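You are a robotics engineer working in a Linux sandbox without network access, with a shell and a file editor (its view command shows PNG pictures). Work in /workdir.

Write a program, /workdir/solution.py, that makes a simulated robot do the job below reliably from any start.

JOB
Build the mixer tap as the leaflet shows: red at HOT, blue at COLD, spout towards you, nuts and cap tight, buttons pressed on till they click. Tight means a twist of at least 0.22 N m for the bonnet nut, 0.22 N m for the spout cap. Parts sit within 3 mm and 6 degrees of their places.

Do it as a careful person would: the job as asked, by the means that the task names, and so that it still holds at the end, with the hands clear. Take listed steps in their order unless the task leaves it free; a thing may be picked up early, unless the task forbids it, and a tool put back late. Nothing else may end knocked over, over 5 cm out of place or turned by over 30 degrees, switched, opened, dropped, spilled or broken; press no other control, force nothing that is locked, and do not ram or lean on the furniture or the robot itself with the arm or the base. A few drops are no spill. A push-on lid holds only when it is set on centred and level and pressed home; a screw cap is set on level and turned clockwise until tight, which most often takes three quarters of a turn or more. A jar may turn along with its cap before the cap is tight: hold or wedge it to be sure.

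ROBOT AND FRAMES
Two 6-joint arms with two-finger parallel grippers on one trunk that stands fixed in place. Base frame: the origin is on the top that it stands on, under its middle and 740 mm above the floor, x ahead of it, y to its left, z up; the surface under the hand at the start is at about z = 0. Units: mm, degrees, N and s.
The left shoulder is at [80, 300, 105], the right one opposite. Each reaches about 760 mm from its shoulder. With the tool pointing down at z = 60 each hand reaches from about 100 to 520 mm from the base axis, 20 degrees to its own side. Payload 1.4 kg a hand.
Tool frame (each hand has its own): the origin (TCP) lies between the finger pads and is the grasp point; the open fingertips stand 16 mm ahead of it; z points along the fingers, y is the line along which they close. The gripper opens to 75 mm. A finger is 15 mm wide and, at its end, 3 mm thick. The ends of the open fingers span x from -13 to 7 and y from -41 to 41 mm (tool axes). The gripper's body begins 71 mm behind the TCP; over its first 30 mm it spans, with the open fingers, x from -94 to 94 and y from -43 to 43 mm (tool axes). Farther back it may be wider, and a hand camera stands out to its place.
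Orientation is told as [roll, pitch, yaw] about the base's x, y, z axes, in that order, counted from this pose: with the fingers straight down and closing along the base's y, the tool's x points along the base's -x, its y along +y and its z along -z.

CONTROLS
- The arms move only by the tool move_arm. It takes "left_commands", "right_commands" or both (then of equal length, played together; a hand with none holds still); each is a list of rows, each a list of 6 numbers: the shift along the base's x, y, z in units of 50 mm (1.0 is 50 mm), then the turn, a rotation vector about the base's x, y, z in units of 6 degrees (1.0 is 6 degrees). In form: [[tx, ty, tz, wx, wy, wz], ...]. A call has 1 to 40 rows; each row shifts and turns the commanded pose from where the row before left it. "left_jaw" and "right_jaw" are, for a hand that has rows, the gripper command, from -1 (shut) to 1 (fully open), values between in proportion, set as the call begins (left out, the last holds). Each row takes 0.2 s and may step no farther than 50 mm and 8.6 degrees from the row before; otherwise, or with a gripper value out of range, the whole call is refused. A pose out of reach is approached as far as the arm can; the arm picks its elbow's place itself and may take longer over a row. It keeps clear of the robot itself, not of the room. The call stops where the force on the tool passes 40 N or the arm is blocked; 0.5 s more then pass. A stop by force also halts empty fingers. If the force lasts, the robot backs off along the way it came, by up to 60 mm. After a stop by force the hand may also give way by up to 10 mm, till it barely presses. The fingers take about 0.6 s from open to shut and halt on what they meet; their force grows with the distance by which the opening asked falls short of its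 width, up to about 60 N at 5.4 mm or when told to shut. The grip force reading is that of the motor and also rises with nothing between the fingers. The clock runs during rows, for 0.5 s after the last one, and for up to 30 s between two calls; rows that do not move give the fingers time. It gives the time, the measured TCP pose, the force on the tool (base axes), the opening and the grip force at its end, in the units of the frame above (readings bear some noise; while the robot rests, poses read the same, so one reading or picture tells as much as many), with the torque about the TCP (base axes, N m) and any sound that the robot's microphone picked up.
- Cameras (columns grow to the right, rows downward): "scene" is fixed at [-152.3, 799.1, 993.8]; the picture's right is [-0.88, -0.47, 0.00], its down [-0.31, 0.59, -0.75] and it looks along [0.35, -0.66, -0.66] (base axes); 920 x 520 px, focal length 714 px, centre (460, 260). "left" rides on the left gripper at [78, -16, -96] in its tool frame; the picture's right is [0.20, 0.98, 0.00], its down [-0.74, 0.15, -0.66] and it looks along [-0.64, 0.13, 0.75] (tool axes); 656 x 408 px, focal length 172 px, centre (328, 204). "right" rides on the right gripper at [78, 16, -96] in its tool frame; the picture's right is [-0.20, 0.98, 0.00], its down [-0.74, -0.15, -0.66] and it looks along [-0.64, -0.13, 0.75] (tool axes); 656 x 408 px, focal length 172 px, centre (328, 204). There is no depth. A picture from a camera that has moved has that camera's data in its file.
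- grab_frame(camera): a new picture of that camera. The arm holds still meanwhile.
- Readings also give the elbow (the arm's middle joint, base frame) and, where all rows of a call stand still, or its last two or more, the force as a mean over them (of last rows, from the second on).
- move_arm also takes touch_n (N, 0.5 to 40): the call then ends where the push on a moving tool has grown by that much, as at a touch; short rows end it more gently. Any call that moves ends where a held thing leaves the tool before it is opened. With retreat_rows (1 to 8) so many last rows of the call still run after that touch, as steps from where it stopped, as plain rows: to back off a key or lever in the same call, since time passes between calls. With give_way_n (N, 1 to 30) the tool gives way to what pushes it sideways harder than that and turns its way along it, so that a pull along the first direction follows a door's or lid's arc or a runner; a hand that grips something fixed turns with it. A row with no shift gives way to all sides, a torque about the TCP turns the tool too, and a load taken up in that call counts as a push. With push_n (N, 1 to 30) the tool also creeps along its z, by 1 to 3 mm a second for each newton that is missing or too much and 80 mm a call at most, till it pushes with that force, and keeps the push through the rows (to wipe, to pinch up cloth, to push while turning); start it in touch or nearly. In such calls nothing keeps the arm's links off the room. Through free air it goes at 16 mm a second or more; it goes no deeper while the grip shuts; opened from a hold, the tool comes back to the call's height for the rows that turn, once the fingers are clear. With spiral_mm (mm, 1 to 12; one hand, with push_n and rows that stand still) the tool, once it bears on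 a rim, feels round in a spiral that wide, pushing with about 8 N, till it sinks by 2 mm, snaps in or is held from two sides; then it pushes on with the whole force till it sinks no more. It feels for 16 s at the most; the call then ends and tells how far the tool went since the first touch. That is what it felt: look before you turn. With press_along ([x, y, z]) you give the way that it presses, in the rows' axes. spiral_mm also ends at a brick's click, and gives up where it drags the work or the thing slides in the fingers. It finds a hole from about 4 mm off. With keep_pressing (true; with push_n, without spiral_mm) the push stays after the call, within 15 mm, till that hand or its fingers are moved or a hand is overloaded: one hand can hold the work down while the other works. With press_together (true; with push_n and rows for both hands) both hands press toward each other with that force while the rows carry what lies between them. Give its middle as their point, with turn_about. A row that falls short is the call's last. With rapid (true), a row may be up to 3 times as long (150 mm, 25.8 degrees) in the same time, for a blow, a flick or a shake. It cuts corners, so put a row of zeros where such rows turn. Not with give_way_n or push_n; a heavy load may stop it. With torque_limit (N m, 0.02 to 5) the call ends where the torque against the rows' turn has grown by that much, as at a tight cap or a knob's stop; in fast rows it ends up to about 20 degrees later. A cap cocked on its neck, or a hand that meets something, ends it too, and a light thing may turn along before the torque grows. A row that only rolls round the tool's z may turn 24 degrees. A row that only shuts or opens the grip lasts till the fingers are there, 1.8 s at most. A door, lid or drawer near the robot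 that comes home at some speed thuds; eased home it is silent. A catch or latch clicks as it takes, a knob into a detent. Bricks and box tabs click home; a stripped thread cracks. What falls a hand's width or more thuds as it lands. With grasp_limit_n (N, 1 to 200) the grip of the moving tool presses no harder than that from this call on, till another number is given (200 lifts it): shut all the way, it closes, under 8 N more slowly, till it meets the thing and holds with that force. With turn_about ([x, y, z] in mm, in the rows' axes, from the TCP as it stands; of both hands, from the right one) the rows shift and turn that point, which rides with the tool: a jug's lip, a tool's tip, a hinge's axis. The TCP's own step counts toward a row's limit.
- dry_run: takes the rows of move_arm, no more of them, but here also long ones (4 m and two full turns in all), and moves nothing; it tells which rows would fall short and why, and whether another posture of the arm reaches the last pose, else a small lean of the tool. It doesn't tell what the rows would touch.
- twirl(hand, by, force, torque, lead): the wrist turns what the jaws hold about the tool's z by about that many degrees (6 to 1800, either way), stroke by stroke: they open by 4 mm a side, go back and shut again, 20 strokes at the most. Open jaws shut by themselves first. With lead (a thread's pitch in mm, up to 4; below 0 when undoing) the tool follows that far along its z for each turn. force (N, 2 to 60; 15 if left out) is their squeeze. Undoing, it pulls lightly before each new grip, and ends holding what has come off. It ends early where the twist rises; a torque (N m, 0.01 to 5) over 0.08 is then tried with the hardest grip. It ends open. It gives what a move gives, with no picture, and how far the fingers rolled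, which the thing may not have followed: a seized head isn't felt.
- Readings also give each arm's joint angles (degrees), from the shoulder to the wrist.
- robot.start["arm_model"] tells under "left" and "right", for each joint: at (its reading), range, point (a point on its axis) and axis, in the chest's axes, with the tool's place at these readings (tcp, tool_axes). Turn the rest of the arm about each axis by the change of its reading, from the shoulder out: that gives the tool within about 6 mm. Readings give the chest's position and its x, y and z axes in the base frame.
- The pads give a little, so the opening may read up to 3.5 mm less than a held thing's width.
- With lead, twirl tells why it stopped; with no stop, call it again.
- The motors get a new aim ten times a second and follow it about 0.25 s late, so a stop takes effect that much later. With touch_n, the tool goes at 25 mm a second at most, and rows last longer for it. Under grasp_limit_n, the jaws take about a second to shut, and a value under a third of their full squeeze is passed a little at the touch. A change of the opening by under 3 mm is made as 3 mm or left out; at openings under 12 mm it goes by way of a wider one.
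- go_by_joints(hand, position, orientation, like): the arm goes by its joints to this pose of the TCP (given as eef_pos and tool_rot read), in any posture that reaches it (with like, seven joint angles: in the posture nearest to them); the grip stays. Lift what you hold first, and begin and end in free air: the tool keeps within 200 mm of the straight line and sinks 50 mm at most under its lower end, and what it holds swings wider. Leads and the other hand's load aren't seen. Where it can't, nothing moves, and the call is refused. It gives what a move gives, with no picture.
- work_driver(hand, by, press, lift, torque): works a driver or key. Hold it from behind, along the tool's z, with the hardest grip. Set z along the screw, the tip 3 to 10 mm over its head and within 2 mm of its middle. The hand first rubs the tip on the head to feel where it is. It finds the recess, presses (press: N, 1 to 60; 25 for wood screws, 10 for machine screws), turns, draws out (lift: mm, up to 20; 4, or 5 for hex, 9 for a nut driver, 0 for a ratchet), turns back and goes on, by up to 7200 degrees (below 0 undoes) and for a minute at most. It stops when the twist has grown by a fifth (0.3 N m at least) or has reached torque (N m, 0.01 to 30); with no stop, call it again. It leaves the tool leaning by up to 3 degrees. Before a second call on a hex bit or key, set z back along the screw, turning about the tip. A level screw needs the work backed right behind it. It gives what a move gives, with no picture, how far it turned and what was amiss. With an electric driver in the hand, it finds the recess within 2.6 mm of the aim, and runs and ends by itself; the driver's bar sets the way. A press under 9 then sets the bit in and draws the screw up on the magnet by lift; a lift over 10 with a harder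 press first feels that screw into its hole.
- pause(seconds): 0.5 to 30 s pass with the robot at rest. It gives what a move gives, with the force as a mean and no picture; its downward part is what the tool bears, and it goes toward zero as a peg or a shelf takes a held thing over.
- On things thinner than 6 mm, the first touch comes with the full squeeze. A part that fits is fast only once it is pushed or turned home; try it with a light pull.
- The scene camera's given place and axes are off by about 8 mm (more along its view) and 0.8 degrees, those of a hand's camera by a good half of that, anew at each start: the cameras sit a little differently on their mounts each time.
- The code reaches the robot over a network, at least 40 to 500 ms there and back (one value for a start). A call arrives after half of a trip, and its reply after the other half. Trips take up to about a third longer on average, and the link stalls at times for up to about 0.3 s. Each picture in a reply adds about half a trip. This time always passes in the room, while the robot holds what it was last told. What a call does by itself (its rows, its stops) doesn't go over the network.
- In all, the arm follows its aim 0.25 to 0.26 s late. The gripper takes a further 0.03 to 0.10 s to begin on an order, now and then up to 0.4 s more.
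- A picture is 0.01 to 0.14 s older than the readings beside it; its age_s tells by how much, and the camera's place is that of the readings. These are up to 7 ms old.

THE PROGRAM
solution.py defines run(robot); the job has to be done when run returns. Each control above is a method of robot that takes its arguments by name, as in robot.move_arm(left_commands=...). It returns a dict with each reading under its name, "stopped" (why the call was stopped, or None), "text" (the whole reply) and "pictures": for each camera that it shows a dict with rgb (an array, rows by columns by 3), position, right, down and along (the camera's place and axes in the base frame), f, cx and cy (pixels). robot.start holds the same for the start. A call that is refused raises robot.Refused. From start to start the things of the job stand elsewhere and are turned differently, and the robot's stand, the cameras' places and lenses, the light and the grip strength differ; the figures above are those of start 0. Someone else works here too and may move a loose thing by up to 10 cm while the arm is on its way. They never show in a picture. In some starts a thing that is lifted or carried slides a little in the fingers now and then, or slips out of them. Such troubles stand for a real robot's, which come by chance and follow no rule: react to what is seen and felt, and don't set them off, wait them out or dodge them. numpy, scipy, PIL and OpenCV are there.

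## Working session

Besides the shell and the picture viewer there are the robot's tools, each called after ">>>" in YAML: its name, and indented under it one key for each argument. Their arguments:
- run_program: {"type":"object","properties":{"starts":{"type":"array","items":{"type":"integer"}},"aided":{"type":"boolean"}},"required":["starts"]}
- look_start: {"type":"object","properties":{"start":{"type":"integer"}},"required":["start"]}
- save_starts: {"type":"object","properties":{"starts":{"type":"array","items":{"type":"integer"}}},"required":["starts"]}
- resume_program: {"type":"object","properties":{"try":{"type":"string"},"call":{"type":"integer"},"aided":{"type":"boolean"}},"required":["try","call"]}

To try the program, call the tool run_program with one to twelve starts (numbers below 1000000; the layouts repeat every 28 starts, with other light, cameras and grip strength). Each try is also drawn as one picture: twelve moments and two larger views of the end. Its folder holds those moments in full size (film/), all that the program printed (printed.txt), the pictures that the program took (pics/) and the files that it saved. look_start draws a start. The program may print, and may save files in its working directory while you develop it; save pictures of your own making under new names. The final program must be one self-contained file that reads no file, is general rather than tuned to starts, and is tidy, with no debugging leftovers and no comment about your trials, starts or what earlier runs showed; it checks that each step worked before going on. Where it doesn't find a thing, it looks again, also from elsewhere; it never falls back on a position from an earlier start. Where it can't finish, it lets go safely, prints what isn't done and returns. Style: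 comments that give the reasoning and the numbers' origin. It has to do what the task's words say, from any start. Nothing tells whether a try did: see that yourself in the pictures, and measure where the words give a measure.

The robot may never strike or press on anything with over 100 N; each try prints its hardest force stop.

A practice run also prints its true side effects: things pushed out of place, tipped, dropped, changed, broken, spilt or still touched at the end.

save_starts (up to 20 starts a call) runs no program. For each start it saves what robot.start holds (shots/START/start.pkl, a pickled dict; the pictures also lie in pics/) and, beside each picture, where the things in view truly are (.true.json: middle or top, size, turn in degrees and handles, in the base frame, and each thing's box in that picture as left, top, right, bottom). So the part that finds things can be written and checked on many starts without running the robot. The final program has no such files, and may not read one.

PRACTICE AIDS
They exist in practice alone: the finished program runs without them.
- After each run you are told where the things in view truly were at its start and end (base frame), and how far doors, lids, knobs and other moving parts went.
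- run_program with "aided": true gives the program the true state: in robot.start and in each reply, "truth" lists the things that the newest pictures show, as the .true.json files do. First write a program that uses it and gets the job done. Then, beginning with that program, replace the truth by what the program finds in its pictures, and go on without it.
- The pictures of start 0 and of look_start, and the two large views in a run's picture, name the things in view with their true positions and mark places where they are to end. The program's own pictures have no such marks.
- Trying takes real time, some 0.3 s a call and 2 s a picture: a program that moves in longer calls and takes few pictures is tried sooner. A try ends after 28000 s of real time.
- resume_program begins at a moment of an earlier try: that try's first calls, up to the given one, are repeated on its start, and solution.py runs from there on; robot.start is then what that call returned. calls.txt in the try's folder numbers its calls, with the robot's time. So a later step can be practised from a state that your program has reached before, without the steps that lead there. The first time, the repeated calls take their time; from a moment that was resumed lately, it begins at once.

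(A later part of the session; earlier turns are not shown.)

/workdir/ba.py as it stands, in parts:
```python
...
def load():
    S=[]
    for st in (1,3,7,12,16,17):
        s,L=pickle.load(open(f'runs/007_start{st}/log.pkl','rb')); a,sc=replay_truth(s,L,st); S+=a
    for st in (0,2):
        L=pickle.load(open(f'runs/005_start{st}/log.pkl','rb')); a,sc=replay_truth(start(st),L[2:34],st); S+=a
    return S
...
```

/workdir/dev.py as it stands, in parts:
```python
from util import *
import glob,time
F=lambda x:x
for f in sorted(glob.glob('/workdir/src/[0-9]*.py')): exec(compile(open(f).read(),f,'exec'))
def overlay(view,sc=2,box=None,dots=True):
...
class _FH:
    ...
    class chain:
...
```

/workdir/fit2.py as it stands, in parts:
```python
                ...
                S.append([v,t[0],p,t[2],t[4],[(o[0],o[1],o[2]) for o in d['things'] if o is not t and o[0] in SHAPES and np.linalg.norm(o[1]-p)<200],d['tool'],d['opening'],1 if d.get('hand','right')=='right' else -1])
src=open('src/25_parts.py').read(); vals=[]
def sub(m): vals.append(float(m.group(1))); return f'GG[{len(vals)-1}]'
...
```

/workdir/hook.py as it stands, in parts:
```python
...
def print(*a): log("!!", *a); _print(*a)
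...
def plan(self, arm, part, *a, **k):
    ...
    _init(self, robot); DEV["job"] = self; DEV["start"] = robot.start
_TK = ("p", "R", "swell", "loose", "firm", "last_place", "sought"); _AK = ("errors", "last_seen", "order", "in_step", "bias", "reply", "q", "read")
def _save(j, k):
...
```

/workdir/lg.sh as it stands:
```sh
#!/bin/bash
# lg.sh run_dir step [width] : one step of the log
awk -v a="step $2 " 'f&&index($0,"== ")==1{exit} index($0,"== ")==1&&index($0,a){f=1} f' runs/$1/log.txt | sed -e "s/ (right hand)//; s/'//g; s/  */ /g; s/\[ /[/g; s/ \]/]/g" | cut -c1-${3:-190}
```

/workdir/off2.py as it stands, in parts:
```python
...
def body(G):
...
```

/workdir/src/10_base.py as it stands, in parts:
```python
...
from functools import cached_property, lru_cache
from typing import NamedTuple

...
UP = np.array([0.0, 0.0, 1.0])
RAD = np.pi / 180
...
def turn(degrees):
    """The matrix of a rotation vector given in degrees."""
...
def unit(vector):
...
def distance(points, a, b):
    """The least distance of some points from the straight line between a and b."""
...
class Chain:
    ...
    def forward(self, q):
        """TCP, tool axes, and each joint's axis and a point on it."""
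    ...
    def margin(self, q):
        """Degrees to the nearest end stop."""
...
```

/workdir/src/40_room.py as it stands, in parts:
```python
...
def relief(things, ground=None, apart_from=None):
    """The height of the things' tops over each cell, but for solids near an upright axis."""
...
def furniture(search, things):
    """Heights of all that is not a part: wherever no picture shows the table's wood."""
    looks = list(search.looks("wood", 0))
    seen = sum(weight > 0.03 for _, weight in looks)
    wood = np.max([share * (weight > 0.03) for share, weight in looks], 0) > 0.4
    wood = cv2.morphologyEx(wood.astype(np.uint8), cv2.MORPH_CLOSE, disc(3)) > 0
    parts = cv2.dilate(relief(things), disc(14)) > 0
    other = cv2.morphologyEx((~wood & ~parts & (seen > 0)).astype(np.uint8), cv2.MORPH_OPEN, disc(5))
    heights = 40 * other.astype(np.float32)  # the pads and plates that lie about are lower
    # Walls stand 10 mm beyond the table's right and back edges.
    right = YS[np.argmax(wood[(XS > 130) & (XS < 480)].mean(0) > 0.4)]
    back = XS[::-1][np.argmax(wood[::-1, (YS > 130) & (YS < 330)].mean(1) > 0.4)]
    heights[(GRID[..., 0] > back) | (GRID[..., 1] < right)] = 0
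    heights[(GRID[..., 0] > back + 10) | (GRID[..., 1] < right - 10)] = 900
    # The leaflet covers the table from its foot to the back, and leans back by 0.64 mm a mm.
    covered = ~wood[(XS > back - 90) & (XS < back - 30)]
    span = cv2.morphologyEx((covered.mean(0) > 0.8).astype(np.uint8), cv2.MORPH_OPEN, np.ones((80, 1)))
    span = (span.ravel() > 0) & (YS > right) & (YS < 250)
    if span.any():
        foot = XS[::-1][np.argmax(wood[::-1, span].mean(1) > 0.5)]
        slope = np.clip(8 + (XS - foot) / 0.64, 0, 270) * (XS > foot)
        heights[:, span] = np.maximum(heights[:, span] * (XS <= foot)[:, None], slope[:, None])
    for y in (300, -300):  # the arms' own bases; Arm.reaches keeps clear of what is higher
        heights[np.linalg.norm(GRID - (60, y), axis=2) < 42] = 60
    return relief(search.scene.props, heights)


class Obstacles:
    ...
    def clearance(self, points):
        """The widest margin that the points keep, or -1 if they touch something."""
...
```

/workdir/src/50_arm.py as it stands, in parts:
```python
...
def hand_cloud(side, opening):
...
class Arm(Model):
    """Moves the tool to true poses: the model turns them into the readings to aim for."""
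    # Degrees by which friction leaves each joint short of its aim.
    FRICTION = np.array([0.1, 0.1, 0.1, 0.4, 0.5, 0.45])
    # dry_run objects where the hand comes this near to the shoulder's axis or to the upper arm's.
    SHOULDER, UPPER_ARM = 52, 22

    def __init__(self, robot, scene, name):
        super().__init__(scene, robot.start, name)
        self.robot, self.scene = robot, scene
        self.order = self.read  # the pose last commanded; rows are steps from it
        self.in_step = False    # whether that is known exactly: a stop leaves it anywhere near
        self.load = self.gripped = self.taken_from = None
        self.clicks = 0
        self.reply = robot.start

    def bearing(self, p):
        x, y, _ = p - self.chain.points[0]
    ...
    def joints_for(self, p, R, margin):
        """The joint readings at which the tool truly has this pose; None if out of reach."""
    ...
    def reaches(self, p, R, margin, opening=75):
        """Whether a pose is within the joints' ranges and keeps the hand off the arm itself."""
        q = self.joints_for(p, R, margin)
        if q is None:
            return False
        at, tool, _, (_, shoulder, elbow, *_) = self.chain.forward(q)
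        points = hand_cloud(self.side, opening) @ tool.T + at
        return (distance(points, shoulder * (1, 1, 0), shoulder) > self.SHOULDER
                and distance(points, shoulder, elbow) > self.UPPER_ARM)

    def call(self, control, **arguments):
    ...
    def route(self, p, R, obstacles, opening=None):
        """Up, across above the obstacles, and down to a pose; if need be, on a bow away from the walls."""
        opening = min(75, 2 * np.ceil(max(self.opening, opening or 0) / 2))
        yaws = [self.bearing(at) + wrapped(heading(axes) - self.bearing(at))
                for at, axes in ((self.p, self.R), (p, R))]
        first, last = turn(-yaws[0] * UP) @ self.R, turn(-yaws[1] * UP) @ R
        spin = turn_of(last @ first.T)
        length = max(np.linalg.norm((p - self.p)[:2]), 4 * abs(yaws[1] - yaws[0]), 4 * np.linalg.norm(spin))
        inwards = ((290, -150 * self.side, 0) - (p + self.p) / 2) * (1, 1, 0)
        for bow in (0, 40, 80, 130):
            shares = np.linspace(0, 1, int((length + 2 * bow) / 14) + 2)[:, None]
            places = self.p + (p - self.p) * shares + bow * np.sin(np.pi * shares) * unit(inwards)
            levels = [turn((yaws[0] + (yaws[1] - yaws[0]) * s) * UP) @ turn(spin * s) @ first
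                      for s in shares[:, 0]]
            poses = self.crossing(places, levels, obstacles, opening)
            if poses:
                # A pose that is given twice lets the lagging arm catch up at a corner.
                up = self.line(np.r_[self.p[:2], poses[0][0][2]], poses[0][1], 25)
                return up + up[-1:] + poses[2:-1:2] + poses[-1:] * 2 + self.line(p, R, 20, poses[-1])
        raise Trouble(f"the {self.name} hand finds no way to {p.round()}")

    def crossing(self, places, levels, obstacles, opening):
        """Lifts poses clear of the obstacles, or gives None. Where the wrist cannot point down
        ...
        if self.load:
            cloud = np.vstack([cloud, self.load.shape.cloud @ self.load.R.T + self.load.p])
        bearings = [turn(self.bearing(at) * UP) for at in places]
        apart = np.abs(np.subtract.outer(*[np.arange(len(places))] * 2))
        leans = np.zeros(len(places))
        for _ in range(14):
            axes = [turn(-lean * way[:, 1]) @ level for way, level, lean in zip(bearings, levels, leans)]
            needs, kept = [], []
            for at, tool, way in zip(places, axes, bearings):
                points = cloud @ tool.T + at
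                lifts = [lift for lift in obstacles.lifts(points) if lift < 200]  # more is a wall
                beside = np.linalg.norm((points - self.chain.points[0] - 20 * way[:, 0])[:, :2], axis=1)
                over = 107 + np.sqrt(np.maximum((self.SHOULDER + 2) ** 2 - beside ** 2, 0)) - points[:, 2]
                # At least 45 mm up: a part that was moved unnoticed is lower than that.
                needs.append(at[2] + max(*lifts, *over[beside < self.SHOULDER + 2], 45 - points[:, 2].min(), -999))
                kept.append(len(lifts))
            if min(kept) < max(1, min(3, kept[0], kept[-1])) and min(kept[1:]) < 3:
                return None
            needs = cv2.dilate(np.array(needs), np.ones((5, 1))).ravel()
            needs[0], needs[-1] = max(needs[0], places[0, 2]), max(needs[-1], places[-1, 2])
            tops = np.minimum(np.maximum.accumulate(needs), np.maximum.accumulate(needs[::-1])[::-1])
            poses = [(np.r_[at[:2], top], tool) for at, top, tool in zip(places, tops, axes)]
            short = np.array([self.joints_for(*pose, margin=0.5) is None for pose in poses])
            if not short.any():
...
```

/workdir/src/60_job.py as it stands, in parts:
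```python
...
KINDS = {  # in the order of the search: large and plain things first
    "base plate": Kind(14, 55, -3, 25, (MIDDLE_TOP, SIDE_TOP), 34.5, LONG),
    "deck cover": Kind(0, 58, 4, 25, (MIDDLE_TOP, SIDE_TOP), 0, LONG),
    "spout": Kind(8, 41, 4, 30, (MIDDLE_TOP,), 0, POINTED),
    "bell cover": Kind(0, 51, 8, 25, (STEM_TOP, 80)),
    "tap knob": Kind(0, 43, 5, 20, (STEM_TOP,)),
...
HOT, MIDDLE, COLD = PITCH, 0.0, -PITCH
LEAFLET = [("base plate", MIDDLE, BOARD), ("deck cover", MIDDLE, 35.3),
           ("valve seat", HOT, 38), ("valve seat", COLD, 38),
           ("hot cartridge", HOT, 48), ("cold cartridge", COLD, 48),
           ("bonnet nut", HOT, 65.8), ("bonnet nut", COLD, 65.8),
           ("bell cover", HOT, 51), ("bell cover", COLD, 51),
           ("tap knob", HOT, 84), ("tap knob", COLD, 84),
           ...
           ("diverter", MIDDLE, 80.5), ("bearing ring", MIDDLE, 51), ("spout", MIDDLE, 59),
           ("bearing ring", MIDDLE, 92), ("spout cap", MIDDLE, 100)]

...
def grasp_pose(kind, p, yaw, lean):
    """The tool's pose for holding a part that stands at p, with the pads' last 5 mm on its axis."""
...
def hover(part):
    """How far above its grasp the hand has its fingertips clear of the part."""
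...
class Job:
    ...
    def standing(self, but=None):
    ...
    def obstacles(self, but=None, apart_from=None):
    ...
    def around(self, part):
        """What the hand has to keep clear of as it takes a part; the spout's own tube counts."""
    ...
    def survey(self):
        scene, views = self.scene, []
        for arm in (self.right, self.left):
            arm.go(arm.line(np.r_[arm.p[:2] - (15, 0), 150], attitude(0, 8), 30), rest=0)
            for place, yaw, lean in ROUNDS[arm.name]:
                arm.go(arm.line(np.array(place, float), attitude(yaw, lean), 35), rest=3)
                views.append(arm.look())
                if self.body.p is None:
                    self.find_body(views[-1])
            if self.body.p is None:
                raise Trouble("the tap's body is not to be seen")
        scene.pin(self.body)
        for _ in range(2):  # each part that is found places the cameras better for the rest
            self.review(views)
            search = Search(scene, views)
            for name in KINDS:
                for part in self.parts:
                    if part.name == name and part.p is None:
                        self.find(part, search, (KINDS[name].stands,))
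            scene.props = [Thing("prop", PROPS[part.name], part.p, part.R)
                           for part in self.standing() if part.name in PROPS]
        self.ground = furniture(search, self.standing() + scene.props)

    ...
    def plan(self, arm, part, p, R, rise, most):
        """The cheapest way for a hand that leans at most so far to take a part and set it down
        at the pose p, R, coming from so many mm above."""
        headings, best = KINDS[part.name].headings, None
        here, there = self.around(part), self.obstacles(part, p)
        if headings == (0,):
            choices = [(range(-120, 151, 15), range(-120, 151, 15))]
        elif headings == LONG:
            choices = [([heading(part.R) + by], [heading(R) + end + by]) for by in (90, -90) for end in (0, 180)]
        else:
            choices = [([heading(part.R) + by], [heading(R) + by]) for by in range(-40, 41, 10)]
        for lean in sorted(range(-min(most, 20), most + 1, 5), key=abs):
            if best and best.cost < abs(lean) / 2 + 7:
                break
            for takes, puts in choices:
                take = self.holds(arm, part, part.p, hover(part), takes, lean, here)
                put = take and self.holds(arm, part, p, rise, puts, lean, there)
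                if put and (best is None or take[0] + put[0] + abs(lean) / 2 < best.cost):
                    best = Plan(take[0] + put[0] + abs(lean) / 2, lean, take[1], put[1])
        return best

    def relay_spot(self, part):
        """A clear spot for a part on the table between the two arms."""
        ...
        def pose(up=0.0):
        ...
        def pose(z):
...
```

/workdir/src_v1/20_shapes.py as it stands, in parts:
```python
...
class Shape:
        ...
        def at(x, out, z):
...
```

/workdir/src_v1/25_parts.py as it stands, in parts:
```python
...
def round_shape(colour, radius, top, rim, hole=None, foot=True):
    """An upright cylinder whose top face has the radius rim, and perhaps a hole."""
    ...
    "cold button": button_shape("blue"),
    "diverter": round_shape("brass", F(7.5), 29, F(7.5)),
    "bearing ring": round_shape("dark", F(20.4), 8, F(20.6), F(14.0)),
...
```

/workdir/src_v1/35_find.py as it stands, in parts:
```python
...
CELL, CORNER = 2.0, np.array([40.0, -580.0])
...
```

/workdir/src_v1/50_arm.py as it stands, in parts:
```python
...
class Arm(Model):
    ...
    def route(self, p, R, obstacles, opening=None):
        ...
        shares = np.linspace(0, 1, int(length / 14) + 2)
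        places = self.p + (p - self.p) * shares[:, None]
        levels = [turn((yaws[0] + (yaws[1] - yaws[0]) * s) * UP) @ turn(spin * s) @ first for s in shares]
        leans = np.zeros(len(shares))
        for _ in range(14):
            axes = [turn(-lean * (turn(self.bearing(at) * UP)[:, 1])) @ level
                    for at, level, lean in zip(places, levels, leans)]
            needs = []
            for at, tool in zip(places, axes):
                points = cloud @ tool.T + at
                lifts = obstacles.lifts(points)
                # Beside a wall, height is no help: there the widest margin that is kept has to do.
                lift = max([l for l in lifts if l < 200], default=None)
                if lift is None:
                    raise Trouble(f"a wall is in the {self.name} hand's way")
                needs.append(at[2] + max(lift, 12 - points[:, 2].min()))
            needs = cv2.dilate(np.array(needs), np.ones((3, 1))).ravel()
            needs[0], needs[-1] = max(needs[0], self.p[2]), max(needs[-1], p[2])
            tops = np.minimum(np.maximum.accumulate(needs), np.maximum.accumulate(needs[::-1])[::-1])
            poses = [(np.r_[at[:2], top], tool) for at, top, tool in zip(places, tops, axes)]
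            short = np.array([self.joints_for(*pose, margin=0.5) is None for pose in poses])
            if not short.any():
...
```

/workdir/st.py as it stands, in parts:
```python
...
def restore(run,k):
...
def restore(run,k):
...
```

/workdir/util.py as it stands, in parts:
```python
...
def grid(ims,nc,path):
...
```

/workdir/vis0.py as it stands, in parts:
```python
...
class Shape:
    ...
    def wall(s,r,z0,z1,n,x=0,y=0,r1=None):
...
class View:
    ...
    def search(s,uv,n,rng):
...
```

View /workdir/v/a.png

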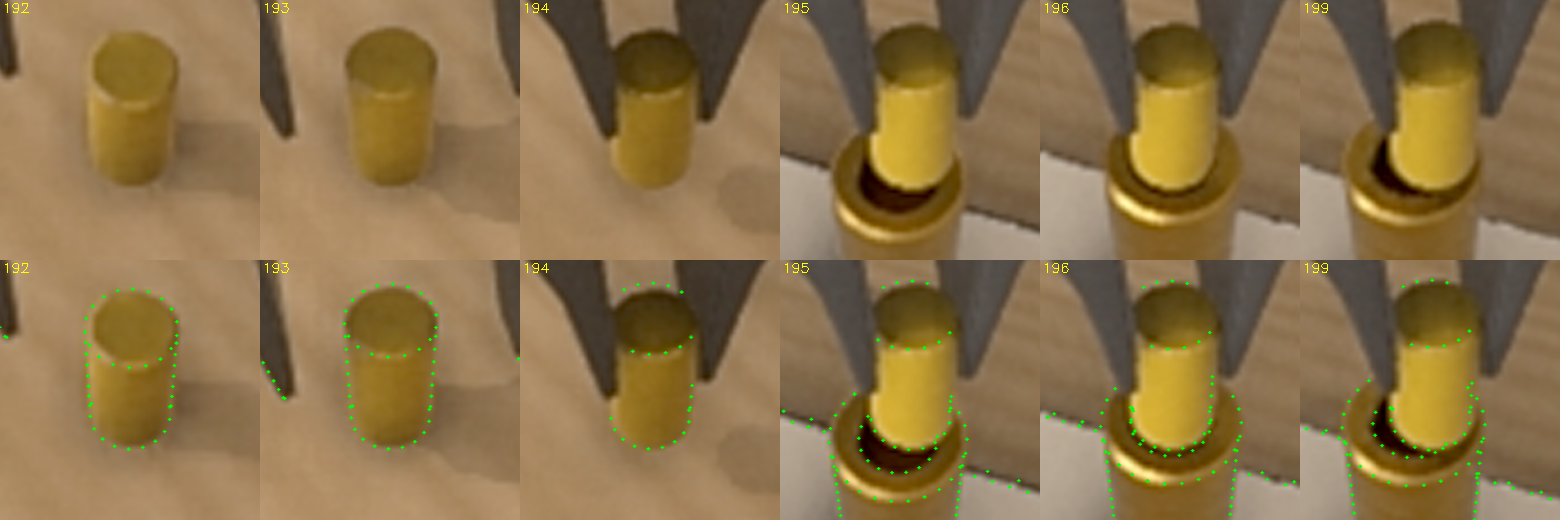

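```bash
cd /workdir && export OMP_NUM_THREADS=1; cat > t11.py <<'E'
from st import *
np.set_printoptions(suppress=True,precision=2,linewidth=220)
j=restore('014_start39',18); c=j.right.chain
print(c.home,c.limits.T); print(c.points); print(c.axes); print(c.tcp)
print(j.left.chain.axes)
E
python3 t11.py; ./lg.sh 014_start39 18 220 | head -12; ./lg.sh 014_start34 0 200 | head -16; python3 slides.py 014 | cut -c1-150 | head -50
```

```text
[ 0.21 24.88 72.87 81.86 89.67  0.63] [[-148.  -88.    2.  -88.    2. -118.]
 [ 173.  118.  175.   88.  178.  118.]]
[[  59.8 -300.1   64.1]
 [  79.8 -300.   105. ]
 [ 190.9 -299.6  344.5]
 [ 441.7 -298.7  371. ]
 [ 481.7 -298.5  297.2]
 [ 442.5 -298.5  261.7]]
[[ 0.    0.    1.  ]
 [-0.    1.    0.  ]
 [-0.    1.    0.  ]
 [-0.    1.    0.  ]
 [-1.   -0.   -0.01]
 [ 0.01  0.01 -1.  ]]
[ 399.3 -297.4  130.4]
[[ 0.    0.   -1.  ]
 [ 0.    1.    0.  ]
 [ 0.    1.    0.  ]
 [ 0.    1.    0.  ]
 [ 1.   -0.    0.01]
 [-0.01  0.01  1.  ]]
== spout cap 0.0 step 18 call 680 real 1666s
 PLAN right spout cap [140.9 -385.8 -0.2] [15.4 0. -90. 30.]
 1330 #681 r approach/travel 22 {right_jaw: 0.33} tcp [-195. -168.3 69.7] F [17. 8.7 2.1] w 50.2 g 0.1 the right forearm leant on something, up to 101 N hardest press of base, trunk or arm so far: 76 N stopped in row 18:
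!! Trouble: the right hand was stopped on its way (stopped in row 18: the arm was blocked; the commanded pose is now the measured one).
 PLAN right spout cap [140.9 -385.8 -0.2] [16.2 -5. 15. 90.]
!! Trouble: the right hand finds no way to [142. -386. 43.].
 PLAN right spout cap [140.9 -385.8 -0.2] [20.4 0. -90. 30.]
 1335 #682 r approach/travel 13 {right_jaw: 0.33} tcp [-198.2 -193.5 141.7] F [1. 0.8 0.2] w 51.0 g 0.0 right hand out of reach, approached as far as the arm can: row 3 (row 3: joint 4 at its end (1 is at the shoulder); 
!! Trouble: the right hand was stopped on its way (out of reach).
 PLAN right spout cap [140.9 -385.8 -0.2] [21.2 -5. 15. 90.]
!! Trouble: the right hand finds no way to [142. -386. 43.].
 PLAN right spout cap [140.9 -385.8 -0.2] [23.4 -15. 45. 105.]
== base plate 0.0 step 0 call 32 real 69s
 PLAN right base plate [360. 111.3 13.9] [33.9 10. 0.7 89.5]
 66 #33 r approach/travel 24 {right_jaw: 1.0} tcp [34. 305.2 36.7] F [-1.4 -1.8 -1.1] w 75.0 g 0.0
 LOOK 16 take/approach base plate sup 0.85 at [36.4 305.3 13.9] tilt [0. 0.] hd 90.7 sw 0.23 
 68 #35 r take/approach 3 tcp [39.5 312. 30.5] F [-1.2 -1.4 -0.1] w 75.0 g 0.0
 LOOK 17 take/approach base plate sup 0.67 at [36.4 305.3 13.8] tilt [0. 0.] hd 90.7 sw 0.24 
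 70 #37 r approach/settle 3 tcp [43.2 317.4 29.] F [-1.5 -1.2 -0.2] w 75.0 g 0.0
 72 #38 r approach/settle 3 tcp [44.5 317.6 29.8] F [-1.6 -1.7 -0.2] w 75.0 g 0.2
 73 #39 r approach/settle 4 tcp [42.3 316. 25.4] F [1.2 1. -0.4] w 75.0 g 0.1
 76 #40 r place/take 5 {grasp_limit_n: 40, right_jaw: -1.0} tcp [42.4 316.5 26.1] F [-1. -0.1 0.] w 54.4 g 38.1
!! Trouble: the right hand cannot reach [366. 123. 31.].
!! Trouble: the right hand cannot reach [367. 112. 51.].
!! Trouble: the right hand cannot reach [367. 112. 51.].
!! Trouble: the right hand cannot reach [367. 112. 51.].
!! Trouble: the right hand cannot reach [367. 112. 51.].
!! Trouble: the right hand cannot reach [367. 112. 51.].
014_start30 
014_start32 SPIRAL:hot cartridge hot cartridge#67*(2.1,-0.8,1°) SPIRAL:cold cartridge cold cartridge#80*(2.1,-0.9,1°) SPIRAL:diverter diverter#214*(0.
014_start33 hot cartridge#60*(1.8,0.1,0°) SPIRAL:cold cartridge cold cartridge#75*(1.9,0.3,0°) SPIRAL:cold button
014_start34 
014_start36 SPIRAL:hot cartridge SPIRAL:cold cartridge cold cartridge#77*(1.6,0.4,0°) diverter#201*(0.5,1.8,-4°) spout#215(-0.3,-1.2,4°)
014_start37 base plate#19(-0.2,4.1,3°) SPIRAL:hot cartridge hot cartridge#64*(2.1,-0.3,0°) cold cartridge#78*(2.1,0.2,0°) tap knob#156(1.4,-1.3,-1°) d
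014_start38 hot cartridge#58*(2.4,-0.6,0°) SPIRAL:cold cartridge SPIRAL:cold cartridge cold cartridge#78*(2.3,-0.3,0°) SPIRAL:cold button diverter#195
014_start39 SPIRAL:hot cartridge hot cartridge#63*(2.6,-1.2,0°) cold cartridge#76*(-0.2,-1.5,2°) tap knob#160(-4.3,-2.7,1°) SPIRAL:bearing ring spout#
014_start41 SPIRAL:base plate hot cartridge#62*(2.5,-0.9,0°) cold cartridge#76*(1.8,0.0,0°) SPIRAL:tap knob SPIRAL:cold button SPIRAL:diverter diverte
014_start42 deck cover#32(-0.9,2.0,-0°) SPIRAL:hot cartridge SPIRAL:cold cartridge SPIRAL:tap knob SPIRAL:diverter diverter#200(-0.4,1.3,-2°) SPIRAL:d
014_start43 hot cartridge#62*(2.2,-1.0,-0°) SPIRAL:cold cartridge diverter#190(-1.4,0.7,2°) SPIRAL:diverter spout#213(0.1,-1.2,4°) spout#214(-2.0,1.1,
014_start44 hot cartridge#57*(1.6,0.9,-2°) cold cartridge#62(-2.4,-1.4,1°) SPIRAL:cold cartridge cold cartridge#75*(2.1,0.4,-0°) diverter#196(0.6,-1.6
```

```bash
cd /workdir && cp -r src src_v2 && python3 - <<'E'
import re
def sub(f,a,b):
    s=open(f).read(); assert s.count(a)==1,(f,a,s.count(a)); open(f,'w').write(s.replace(a,b))
A='src/50_arm.py'
sub(A,'''    SHOULDER, UPPER_ARM = 52, 22
''','''    SHOULDER, UPPER_ARM = 49, 22
''')
sub(A,'''        self.clicks = 0
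        self.reply = robot.start
''','''        self.clicks = 0
        self.reply = robot.start
        self.wall = -np.inf     # y of the wall on the right, once it has been seen
''')
sub(A,'''        """Whether a pose is within the joints' ranges and keeps the hand off the arm itself."""
        q = self.joints_for(p, R, margin)
        if q is None:
            return False
        at, tool, _, (_, shoulder, elbow, *_) = self.chain.forward(q)
        points = hand_cloud(self.side, opening) @ tool.T + at
        return (distance(points, shoulder * (1, 1, 0), shoulder) > self.SHOULDER
                and distance(points, shoulder, elbow) > self.UPPER_ARM)
''','''        """Whether a pose is so many degrees within the joints' ranges, with the hand off the
        robot and the arm off the wall."""
        q = self.joints_for(p, R, margin)
        # The elbow is straight at 14 degrees; near that, the soft arm steers badly.
        if q is None or q[2] < 35 + 5 * margin:
            return False
        at, tool, axes, (base, shoulder, elbow, pitch, yaw, _) = self.chain.forward(q)
        points = hand_cloud(self.side, opening) @ tool.T + at
        # The joints' housings reach 55 mm from their axes; the yaw motor sticks out by 65 mm.
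        rightmost = min(elbow[1] - 55, pitch[1] - 55, (yaw - 22 * self.side * axes[4])[1] - 42)
        return (rightmost + self.errors[self.SHIFT][1] > self.wall + 10 + 2 * margin
                and np.linalg.norm((p - base * (1, -1, 1))[:2]) > 190  # room for the other arm
                and distance(points, shoulder * (1, 1, 0), shoulder) > self.SHOULDER + margin / 3
                and distance(points, shoulder, elbow) > self.UPPER_ARM)
''')
sub(A,'''        """Up, across above the obstacles, and down to a pose; if need be, on a bow away from the walls."""''',
'''        """Up, across above the obstacles, and down to a pose. If need be, the way bows out
        towards the middle of the table, and the hand does its turning there."""''')
sub(A,'''        for bow in (0, 40, 80, 130):
            shares = np.linspace(0, 1, int((length + 2 * bow) / 14) + 2)[:, None]
            places = self.p + (p - self.p) * shares + bow * np.sin(np.pi * shares) * unit(inwards)
            levels = [turn((yaws[0] + (yaws[1] - yaws[0]) * s) * UP) @ turn(spin * s) @ first
                      for s in shares[:, 0]]
''','''        for bow, (begin, end) in product((0, 40, 90), ((0, 1), (0, 0.6), (0.4, 1), (0.3, 0.7))):
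            shares = np.linspace(0, 1, int((length + 2 * bow) / (end - begin) / 14) + 2)[:, None]
            places = self.p + (p - self.p) * shares + bow * np.sin(np.pi * shares) * unit(inwards)
            levels = [turn((yaws[0] + (yaws[1] - yaws[0]) * s) * UP) @ turn(spin * s) @ first
                      for s in np.interp(shares[:, 0], (begin, end), (0, 1))]
''')
sub(A,'''            for at, tool, way in zip(places, axes, bearings):
                points = cloud @ tool.T + at
                lifts = [lift for lift in obstacles.lifts(points) if lift < 200]  # more is a wall
                beside = np.linalg.norm((points - self.chain.points[0] - 20 * way[:, 0])[:, :2], axis=1)
                over = 107 + np.sqrt(np.maximum((self.SHOULDER + 2) ** 2 - beside ** 2, 0)) - points[:, 2]
                # At least 45 mm up: a part that was moved unnoticed is lower than that.
                needs.append(at[2] + max(*lifts, *over[beside < self.SHOULDER + 2], 45 - points[:, 2].min(), -999))
''','''            for at, tool in zip(places, axes):
                points = cloud @ tool.T + at
                lifts = [lift for lift in obstacles.lifts(points) if lift < 200]  # more is a wall
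                # At least 45 mm up: a part that was moved unnoticed is lower than that.
                needs.append(at[2] + max([45 - points[:, 2].min(), *lifts]))
''')
sub('src/10_base.py','''from typing import''','''from itertools import product
from typing import''')
R='src/40_room.py'
sub(R,'''    """Heights of all that is not a part: wherever no picture shows the table's wood."""''',
'''    """Heights of all that is not a part, wherever no picture shows the table's wood, and the
    y of the wall on the right."""''')
sub(R,'''    return relief(search.scene.props, heights)''','''    return relief(search.scene.props, heights), right - 10''')
J='src/60_job.py'
sub(J,'''        self.ground = furniture(search, self.standing() + scene.props)''','''        self.ground, self.right.wall = furniture(search, self.standing() + scene.props)''')
sub(J,'''("bearing ring", MIDDLE, 92), ("spout cap", MIDDLE, 100)]''','''("bearing ring", MIDDLE, 91), ("spout cap", MIDDLE, 99)]''')
sub(J,'''            choices = [(range(-120, 151, 15), range(-120, 151, 15))]''','''            choices = [[arm.bearing(at) + np.arange(-110, 111, 10) for at in (part.p, p)]]''')
sub(J,'''range(-min(most, 20), most + 1, 5)''','''range(-min(most, 30), most + 1, 5)''')
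P='src/25_parts.py'
sub(P,'''round_shape("brass", F(7.5), 29, F(7.5))''','''round_shape("brass", F(7.5), 29, F(6.9))''')
sub('hook.py','''"bias", "reply", "q", "read")''','''"bias", "reply", "q", "read", "wall")''')
E
cat > t12.py <<'E'
# plan + routes for a part put on a grid of awkward places
from st import *
import sys
np.set_printoptions(suppress=True,precision=0,linewidth=220)
run,k,name=sys.argv[1],int(sys.argv[2]),sys.argv[3]
j=restore(run,k); arm=j.right; arm.wall=-490
part=[p for p in j.parts if p.name==name and p.loose][0]; kind=KINDS[name]; _,post,home=LEAFLET[k]
axis=j.body.p+j.body.R@(0,post,0); depth=max(home,kind.lowest); p0,R0=arm.p.copy(),arm.R.copy()
def route(a,b,op,load=False):
    arm.p,arm.R=a; arm.opening=op; arm.load=None
    if load:
        keep=part.p,part.R; at,R=load; part.p,part.R,part.hand=(part.p-at)@R,R.T@part.R,arm; arm.load=part
    try: r=len(arm.route(*b,j.obstacles(),op))
    except Trouble as e: r='FAIL'
    if load: part.p,part.R=keep; part.hand=arm.load=None
    return r
for r,b in [(85,0),(85,-40),(85,40),(92,-20),(92,70),(92,-70),(100,0),(120,-47),(120,-80),(160,-55),(200,-42),(260,-32),(400,-20),(440,-15)]:
    part.p=np.array([60+r*np.cos(b*RAD),-300+r*np.sin(b*RAD),0.]); t=time.time()
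    goal=axis+depth*UP,j.body.R,kind.gates[0]+9-depth,kind.lean
    pl=j.plan(arm,part,*goal); tgt=axis+(kind.gates[0]+9)*UP; how='direct'
    if pl is None:
        spot=j.relay_spot(part); pl=j.plan(arm,part,spot,part.R,15,min(40,kind.lean+25)); tgt=spot+12*UP; how='relay'
    if pl is None: print(r,b,part.p,'NO PLAN'); continue
    g=grasp_pose(kind,part.p,pl.take,pl.lean); op=kind.width+10
    print(r,b,part.p,how,np.array(pl),route((p0,R0),(g[0]+hover(part)*UP,g[1]),op),route((g[0]+15*UP,g[1]),grasp_pose(kind,tgt,pl.put,pl.lean),kind.width,g),f'{time.time()-t:.1f}s')
E
export OMP_NUM_THREADS=1; python3 t12.py 014_start39 18 "spout cap" & python3 t12.py 014_start36 15 "bearing ring" > /tmp/o2; wait; cat /tmp/o2
```

```text
85 0 [ 145. -300.    0.] NO PLAN
85 -40 [ 125. -355.    0.] NO PLAN
85 40 [ 125. -245.    0.] NO PLAN
92 -20 [ 146. -331.    0.] relay [ 26. -30. -30. 129.] 13 29 1.5s
92 70 [  91. -214.    0.] NO PLAN
92 -70 [  91. -386.    0.] NO PLAN
100 0 [ 160. -300.    0.] direct [  9.   0. -40.  23.] 12 15 0.1s
120 -47 [ 142. -388.    0.] direct [10.  0. 13. 23.] FAIL 15 1.3s
120 -80 [  81. -418.    0.] NO PLAN
160 -55 [ 152. -431.    0.] direct [ 20. -10.  25. -57.] 15 17 0.3s
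200 -42 [ 209. -434.    0.] direct [ 18.  -5.  28. -37.] 14 15 0.3s
260 -32 [ 280. -438.    0.] NO PLAN
400 -20 [ 436. -437.    0.] NO PLAN
440 -15 [ 485. -414.    0.] direct [16.  0. 45. 23.] 14 15 0.2s
85 0 [ 145. -300.    0.] NO PLAN
85 -40 [ 125. -355.    0.] NO PLAN
85 40 [ 125. -245.    0.] NO PLAN
92 -20 [ 146. -331.    0.] NO PLAN
92 70 [  91. -214.    0.] relay [ 35. -20.  30.  99.] 14 16 0.4s
92 -70 [  91. -386.    0.] NO PLAN
100 0 [ 160. -300.    0.] relay [ 43. -30.  80. 119.] 13 18 0.6s
120 -47 [ 142. -388.    0.] direct [46.  0.  3. 23.] FAIL FAIL 2.2s
120 -80 [  81. -418.    0.] NO PLAN
160 -55 [ 152. -431.    0.] direct [56. -5. 35. 23.] 16 16 0.3s
200 -42 [ 209. -434.    0.] direct [ 57. -10.  28. -37.] 15 15 0.3s
260 -32 [ 280. -438.    0.] direct [51. -5. 28. 23.] 15 15 0.2s
400 -20 [ 436. -437.    0.] relay [ 62.  30. -90.  59.] 23 29 0.3s
440 -15 [ 485. -414.    0.] NO PLAN
```

```bash
cd /workdir && export OMP_NUM_THREADS=1; cat > t13.py <<'E'
from st import *
import collections
np.set_printoptions(suppress=True,precision=0,linewidth=220)
j=restore('014_start39',18); arm=j.right; arm.wall=-490; print(arm.errors[arm.SHIFT], arm.errors[:6])
part=j.parts[-1]; kind=KINDS[part.name]
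def why(p,R,op):
    q=arm.joints_for(p,R,-20)
    if q is None: return 'noIK'
    at, tool, axes, (base, shoulder, elbow, pitch, yaw, _) = arm.chain.forward(q)
    points = hand_cloud(1, op) @ tool.T + at
    return f'm{arm.chain.margin(q):.0f} wall{min(elbow[1] - 55, pitch[1] - 55, (yaw - 22 * axes[4])[1] - 42)+490:.0f} sh{distance(points, shoulder * (1, 1, 0), shoulder):.0f} up{distance(points, shoulder, elbow):.0f}'
for pos,yaw,lean in (((142,-388,0),13,0),((145,-300,0),-10,-30),((146,-331,0),-30,-30)):
    at,R=grasp_pose(kind,np.array(pos,float),yaw,lean)
    print(pos,[(up,why(at+up*UP,R,50)) for up in (0,25,45,70,100,130)], j.around(part).clearance(hand_cloud(1,50)@R.T+at))
    for y in range(-90,70,20): 
        at,R=grasp_pose(kind,np.array(pos,float),y,lean); print('   ',y,why(at+25*UP,R,50),'|',why(at+100*UP,R,50))
E
python3 t13.py
```

```text
[-6. -2.  3.] [-0.  0.  1. -3. -3. -0.]
(142, -388, 0) [(0, 'm27 wall43 sh52 up56'), (25, 'm23 wall44 sh52 up52'), (45, 'm18 wall44 sh54 up54'), (70, 'm12 wall44 sh61 up61'), (100, 'm5 wall44 sh68 up68'), (130, 'm-2 wall45 sh75 up75')] 15
    -90 m23 wall-29 sh62 up63 | m5 wall-28 sh67 up67
    -70 m24 wall-23 sh46 up45 | m6 wall-22 sh76 up61
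    -50 m24 wall-12 sh24 up10 | m6 wall-11 sh87 up38
    -30 m24 wall3 sh23 up4 | m6 wall4 sh78 up32
    -10 m24 wall22 sh37 up31 | m6 wall22 sh71 up47
    10 m23 wall41 sh53 up53 | m5 wall41 sh68 up68
    30 m21 wall59 sh48 up48 | m4 wall59 sh69 up69
    50 m19 wall73 sh49 up49 | m2 wall73 sh69 up69
(145, -300, 0) [(0, 'm18 wall111 sh52 up24'), (25, 'm12 wall111 sh57 up25'), (45, 'm7 wall111 sh57 up26'), (70, 'm0 wall111 sh57 up30'), (100, 'm-7 wall111 sh59 up34'), (130, 'm-14 wall111 sh72 up39')] -1
    -90 m15 wall-18 sh23 up24 | m-5 wall-17 sh39 up38
    -70 m15 wall-5 sh35 up40 | m-5 wall-4 sh37 up37
    -50 m13 wall22 sh34 up57 | m-6 wall23 sh36 up35
    -30 m12 wall63 sh43 up41 | m-6 wall63 sh45 up44
    -10 m12 wall111 sh57 up25 | m-7 wall111 sh59 up34
    10 m12 wall140 sh51 up21 | m-7 wall136 sh53 up31
    30 m12 wall147 sh46 up16 | m-7 wall137 sh48 up28
    50 m13 wall148 sh46 up32 | m-6 wall131 sh48 up40
(146, -331, 0) [(0, 'm18 wall27 sh55 up29'), (25, 'm12 wall27 sh61 up29'), (45, 'm7 wall27 sh61 up31'), (70, 'm0 wall27 sh60 up33'), (100, 'm-7 wall27 sh62 up38'), (130, 'm-14 wall28 sh75 up42')] 15
    -90 m15 wall-51 sh40 up43 | m-5 wall-50 sh42 up42
    -70 m14 wall-39 sh39 up60 | m-5 wall-38 sh41 up40
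    -50 m12 wall-13 sh47 up46 | m-6 wall-12 sh49 up48
    -30 m12 wall27 sh61 up29 | m-7 wall27 sh62 up38
    -10 m11 wall75 sh57 up25 | m-7 wall75 sh59 up34
    10 m12 wall127 sh51 up19 | m-6 wall126 sh53 up30
    30 m13 wall140 sh51 up33 | m-6 wall135 sh53 up41
    50 m15 wall139 sh50 up50 | m-5 wall127 sh58 up57
```

```bash
cd /workdir && cat > ed.py <<'E'
def sub(f,a,b):
    f=f if '.' in f else __import__('glob').glob(f'/workdir/src/{f}*.py')[0]
    s=open(f).read(); assert s.count(a)==1,(f,a,s.count(a)); open(f,'w').write(s.replace(a,b))
E
python3 - <<'E'
from ed import sub
sub('50','''        for bow, (begin, end) in product((0, 40, 90), ((0, 1), (0, 0.6), (0.4, 1), (0.3, 0.7))):
''','''        # At least 45 mm up, over any part that was moved unnoticed; at 90, over the shoulder.
        for bow, (begin, end), floor in product((0, 40, 90), ((0, 1), (0, 0.6), (0.4, 1), (0.3, 0.7)), (45, 90)):
''')
sub('50','''self.crossing(places, levels, obstacles, opening)''','''self.crossing(places, levels, floor, obstacles, opening)''')
sub('50','''def crossing(self, places, levels, obstacles, opening):''','''def crossing(self, places, levels, floor, obstacles, opening):''')
sub('50','''                # At least 45 mm up: a part that was moved unnoticed is lower than that.
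                needs.append(at[2] + max([45 - points''','''                needs.append(at[2] + max([floor - points''')
E
sed -i 's/^axis=j.body.p/for o in j.parts:\n    if o.loose and o is not part: o.p=None\nj.ground[:]=np.where(j.ground>50,j.ground,0)\naxis=j.body.p/' t12.py
export OMP_NUM_THREADS=1; python3 t12.py 014_start39 18 "spout cap" & python3 t12.py 014_start36 15 "bearing ring" > /tmp/o2; wait; cat /tmp/o2
```

```text
85 0 [ 145. -300.    0.] NO PLAN
85 -40 [ 125. -355.    0.] NO PLAN
85 40 [ 125. -245.    0.] NO PLAN
92 -20 [ 146. -331.    0.] relay [ 26. -30. -30. 129.] 13 29 1.5s
92 70 [  91. -214.    0.] relay [ 26. -30.  80. 129.] 17 16 0.8s
92 -70 [  91. -386.    0.] NO PLAN
100 0 [ 160. -300.    0.] direct [  9.   0. -40.  23.] 12 15 0.1s
120 -47 [ 142. -388.    0.] direct [10.  0. 13. 23.] 17 15 0.3s
120 -80 [  81. -418.    0.] direct [ 27. -20.  20. -67.] 19 20 0.5s
160 -55 [ 152. -431.    0.] direct [ 20. -10.  25. -57.] 15 17 0.3s
200 -42 [ 209. -434.    0.] direct [ 18.  -5.  28. -37.] 14 15 0.3s
260 -32 [ 280. -438.    0.] direct [ 18.  -5.  28. -37.] 14 15 0.3s
400 -20 [ 436. -437.    0.] direct [15.  0. 30. 23.] 14 15 0.2s
440 -15 [ 485. -414.    0.] direct [13.  5.  5. 23.] 14 15 0.2s
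85 0 [ 145. -300.    0.] NO PLAN
85 -40 [ 125. -355.    0.] NO PLAN
85 40 [ 125. -245.    0.] NO PLAN
92 -20 [ 146. -331.    0.] relay [ 34. -30.  40. 119.] 15 19 1.0s
92 70 [  91. -214.    0.] relay [ 21. -20.  30.  99.] 14 16 0.9s
92 -70 [  91. -386.    0.] NO PLAN
100 0 [ 160. -300.    0.] direct [ 49.  -5. -50.  23.] 17 16 0.5s
120 -47 [ 142. -388.    0.] direct [46.  0.  3. 23.] 17 17 0.4s
120 -80 [  81. -418.    0.] relay [ 20. -15.  20.  59.] 19 34 7.9s
160 -55 [ 152. -431.    0.] direct [ 56. -10.  25. -37.] 16 16 0.3s
200 -42 [ 209. -434.    0.] direct [ 55. -10.  28. -37.] 15 15 0.3s
260 -32 [ 280. -438.    0.] direct [51. -5. 28. 23.] 15 15 0.2s
400 -20 [ 436. -437.    0.] direct [51. -5. 30. 23.] 15 15 0.3s
440 -15 [ 485. -414.    0.] direct [44.  0. -5. 23.] 15 15 0.3s
```

```bash
cd /workdir && export OMP_NUM_THREADS=1; cat >> t13.py <<'E'
print()
for o in j.parts:
    if o.loose and o is not part: o.p=None
part.p=np.array([145.,-300,0]); at,R=grasp_pose(kind,part.p,-10,-30); pts=hand_cloud(1,50)@R.T+at
O=j.around(part); cells=((pts[:,:2]-CORNER)/CELL).round().astype(int); h=O.heights[cells[:,0],cells[:,1]]; print(pts[h>pts[:,2]][:5],h[h>pts[:,2]][:5], pts[:,2].min(), arm.reaches(at,R,3,50), arm.reaches(at+24*UP,R,3,50), arm.bearing(part.p))
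E
python3 t13.py | tail -8
```

```text
    -30 m12 wall27 sh61 up29 | m-7 wall27 sh62 up38
    -10 m11 wall75 sh57 up25 | m-7 wall75 sh59 up34
    10 m12 wall127 sh51 up19 | m-6 wall126 sh53 up30
    30 m13 wall140 sh51 up33 | m-6 wall135 sh53 up41
    50 m15 wall139 sh50 up50 | m-5 wall127 sh58 up57

[[ 317. -289.  113.]
 [ 313. -288.  107.]] [121. 108.] 3.4330127018922205 True True 0.06724853662328158
```

```bash
cd /workdir && for f in $(grep -l slipped runs/*/log.txt); do echo $f; grep -B4 -A1 "slipped" $f | grep -v LOOK | sed -e "s/ (right hand)//; s/'//g; s/  */ /g" | cut -c1-260; grep -m1 -A30 slipped $f | grep CAND | head -2; done
```

```text
runs/014_start30/log.txt
 65 #40 r place/take 5 {grasp_limit_n: 40, right_jaw: -1.0} tcp [ 3.3 290.3 29. ] F [2.1 3.7 3.6] w 54.5 g 31.9
 66 #41 r place/take 4 tcp [ 2.8 290. 43.9] F [-2.1 -2. -0.8] w 54.5 g 31.7 foot [ 4.4 290. 28.7]
 70 #43 r insert/travel 19 tcp [ 2.3 61.6 135.2] F [0.2 0.1 0.4] w 27.5 g 0.1 foot [ 2.7 62.2 119.1] stopped in row 13: the held thing left the tool
!! Trouble: the base plate slipped out of the fingers.
 74 #44 r seek/travel 12 {right_jaw: 1.0} tcp [ 1.3 60.6 148.5] F [-0.6 0.5 -0.5] w 74.5 g 0.1
  CAND ['base plate'] 0 2 [(0.24, 0.21, [294.0, -28.0]), (0.25, 0.16, [385.0, -21.0]), (0.23, 0.14, [634.0, -248.0])]
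  CAND ['base plate'] 14 2 [(0.29, 0.35, [334.0, 408.0]), (0.28, 0.32, [311.0, 410.0]), (0.25, 0.32, [290.0, 410.0])]
runs/014_start37/log.txt
 771 #372 r place/take 5 {grasp_limit_n: 40, right_jaw: -1.0} tcp [ 137.6 -126.3 24.1] F [1.2 0.4 1.7] w 49.0 g 35.8
 772 #373 r place/take 4 tcp [ 138.7 -125.9 40. ] F [-1.5 0.7 -0.9] w 49.0 g 35.8 foot [ 138.7 -125.6 16.4]
 776 #375 r insert/travel 20 tcp [ 48. -107.9 143.2] F [ 1.1 -1. 0.5] w 20.7 g 0.0 foot [ 47.7 -108. 119.9] stopped in row 12: the held thing left the tool
!! Trouble: the bell cover slipped out of the fingers.
 780 #376 r seek/travel 14 {right_jaw: 1.0} tcp [ 47.6 -107.9 149.5] F [1.3 0.1 1.1] w 75.1 g 0.0
--
 841 #418 l relay/take 5 {grasp_limit_n: 40, left_jaw: -1.0} tcp [187. 352.6 23.4] F [-0.1 -0.3 -0.1] w 42.5 g 35.0
 843 #419 l relay/take 4 tcp [187.9 352.5 40.9] F [-2.8 -0.3 -0.8] w 42.5 g 35.2 foot [188.3 352.5 18. ]
 846 #421 l set_down/travel 20 tcp [ 73.3 284.9 69.2] F [ 1.9 -1.2 0.3] w 8.2 g 0.1 foot [ 72.6 284.6 46. ] stopped in row 8 (left hand): the held thing left the tool
!! Trouble: the tap knob slipped out of the fingers.
 851 #422 l travel/park 21 tcp [-111.7 598.2 166.5] F [-0.3 -1.1 -1.3] w 0.7 g 0.1
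  CAND ['bell cover'] 0 2 [(0.99, 0.75, [402.0, -338.0]), (0.48, 0.16, [370.0, 194.0]), (0.39, 0.16, [390.0, -410.0])]
```

```bash
cd /workdir && grep -l "left the tool" runs/*/log.txt runs/*/printed.txt 2>/dev/null; grep -h -A3 "slipped" runs/014_start37/log.txt | cut -c1-100; grep -h CAND runs/014_start37/log.txt | tail -2 | cut -c1-200; grep -E "PLAN.*(bell|knob)" runs/014_start37/log.txt | cut -c1-120; cat runs/014_start30/printed.txt | tail -5 | cut -c1-300; head -c 600 runs/014_start30/calls.txt; python3 - <<'E'
import pickle,cv2,numpy as np
from util import *
ims=[pickle.load(open(f'/workdir/runs/014_start30/ov/{n}.pkl','rb'))['rgb'][::-1,::-1].copy() for n in (19,20,21,22)]
grid(ims,2,'/workdir/v/a.png')
E
```

```text
runs/011_start17/log.txt
runs/014_start30/log.txt
runs/014_start37/log.txt
runs/011_start17/printed.txt
!! Trouble: the bell cover slipped out of the fingers.
  780 #376 r seek/travel 14 {'right_jaw': 1.0} tcp [  47.6 -107.9  149.5] F [1.3 0.1 1.1] w 75.1 g 0
  LOOK 134 do/seek 
  784 #378 r seek/travel 14 {'right_jaw': 1.0} tcp [  47.1 -108.6  150.5] F [-1.1  0.  -0.2] w 75.1 
--
!! Trouble: the tap knob slipped out of the fingers.
  851 #422 l travel/park 21  tcp [-111.7  598.2  166.5] F [-0.3 -1.1 -1.3] w 0.7 g 0.1
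  855 #423 r seek/travel 18 {'right_jaw': 1.0} tcp [ -4.7 194.5 151.9] F [ 0.1 -0.7  0.1] w 74.8 g 0
  LOOK 149 do/seek {'bonnet nut': 0.12}
  CAND ['bell cover'] 0 2 [(0.99, 0.75, [402.0, -338.0]), (0.48, 0.16, [370.0, 194.0]), (0.39, 0.16, [390.0, -410.0])]
  CAND ['tap knob'] 0 2 [(0.88, 0.63, [442.0, 111.0]), (0.24, 0.21, [536.0, -174.0]), (0.27, 0.17, [607.0, -214.0])]
  PLAN right bell cover [ 415.3 -235.2    0.4] [12.4  5.  15.  45. ]
  PLAN right bell cover [ 463.2 -314.6    0.4] [ 13.9   0.  -90.    0. ]
  PLAN right bell cover [ 401.9 -338.7    0.1] [18.2  0.  30.  30. ]
  PLAN right tap knob [509.8 164.3   0.5] None
  PLAN left tap knob [509.8 164.3   0.5] [13.3  0.  30.  15. ]
  PLAN right tap knob [509.8 164.3   0.5] None
  PLAN right tap knob [442.6 110.8   0. ] [ 33.8 -20.  -75.  135. ]
  PLAN right tap knob [368.2 223.3   0.4] None
  PLAN left tap knob [368.2 223.3   0.4] [ 12.5   0.  -45.   15. ]
  PLAN right tap knob [368.2 223.3   0.4] [25.5 35.  45.  60. ]
  PLAN right tap knob [240.7   0.7   0. ] [ 7.4  0.  60.   0. ]
Trouble: the base plate is nowhere to be seen.
Trouble: the base plate is nowhere to be seen.
Trouble: the base plate is nowhere to be seen.
Trouble: the base plate is nowhere to be seen.
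Trouble: the base plate is nowhere to be seen.
1 1.0 s move_arm
2 3.0 s move_arm
3 3.2 s grab_frame
4 6.4 s move_arm
5 6.5 s grab_frame
6 8.6 s move_arm
7 8.8 s grab_frame
8 11.3 s move_arm
9 11.4 s grab_frame
10 13.8 s move_arm
11 13.9 s grab_frame
12 16.2 s move_arm
13 16.4 s grab_frame
14 18.5 s move_arm
15 18.6 s grab_frame
16 20.8 s move_arm
17 20.9 s grab_frame
18 23.2 s move_arm
19 23.3 s grab_frame
20 26.1 s move_arm
21 26.2 s grab_frame
22 27.3 s move_arm
23 29.6 s move_arm
24 29.7 s grab_frame
25 32.0 s move_arm
26 32.1 s grab_frame
27 35.9 s move_arm
28 36.0 s grab_frame
29 39.4 s move_arm
30 39.5 s grab_frame
31 42.2 s move_arm
```

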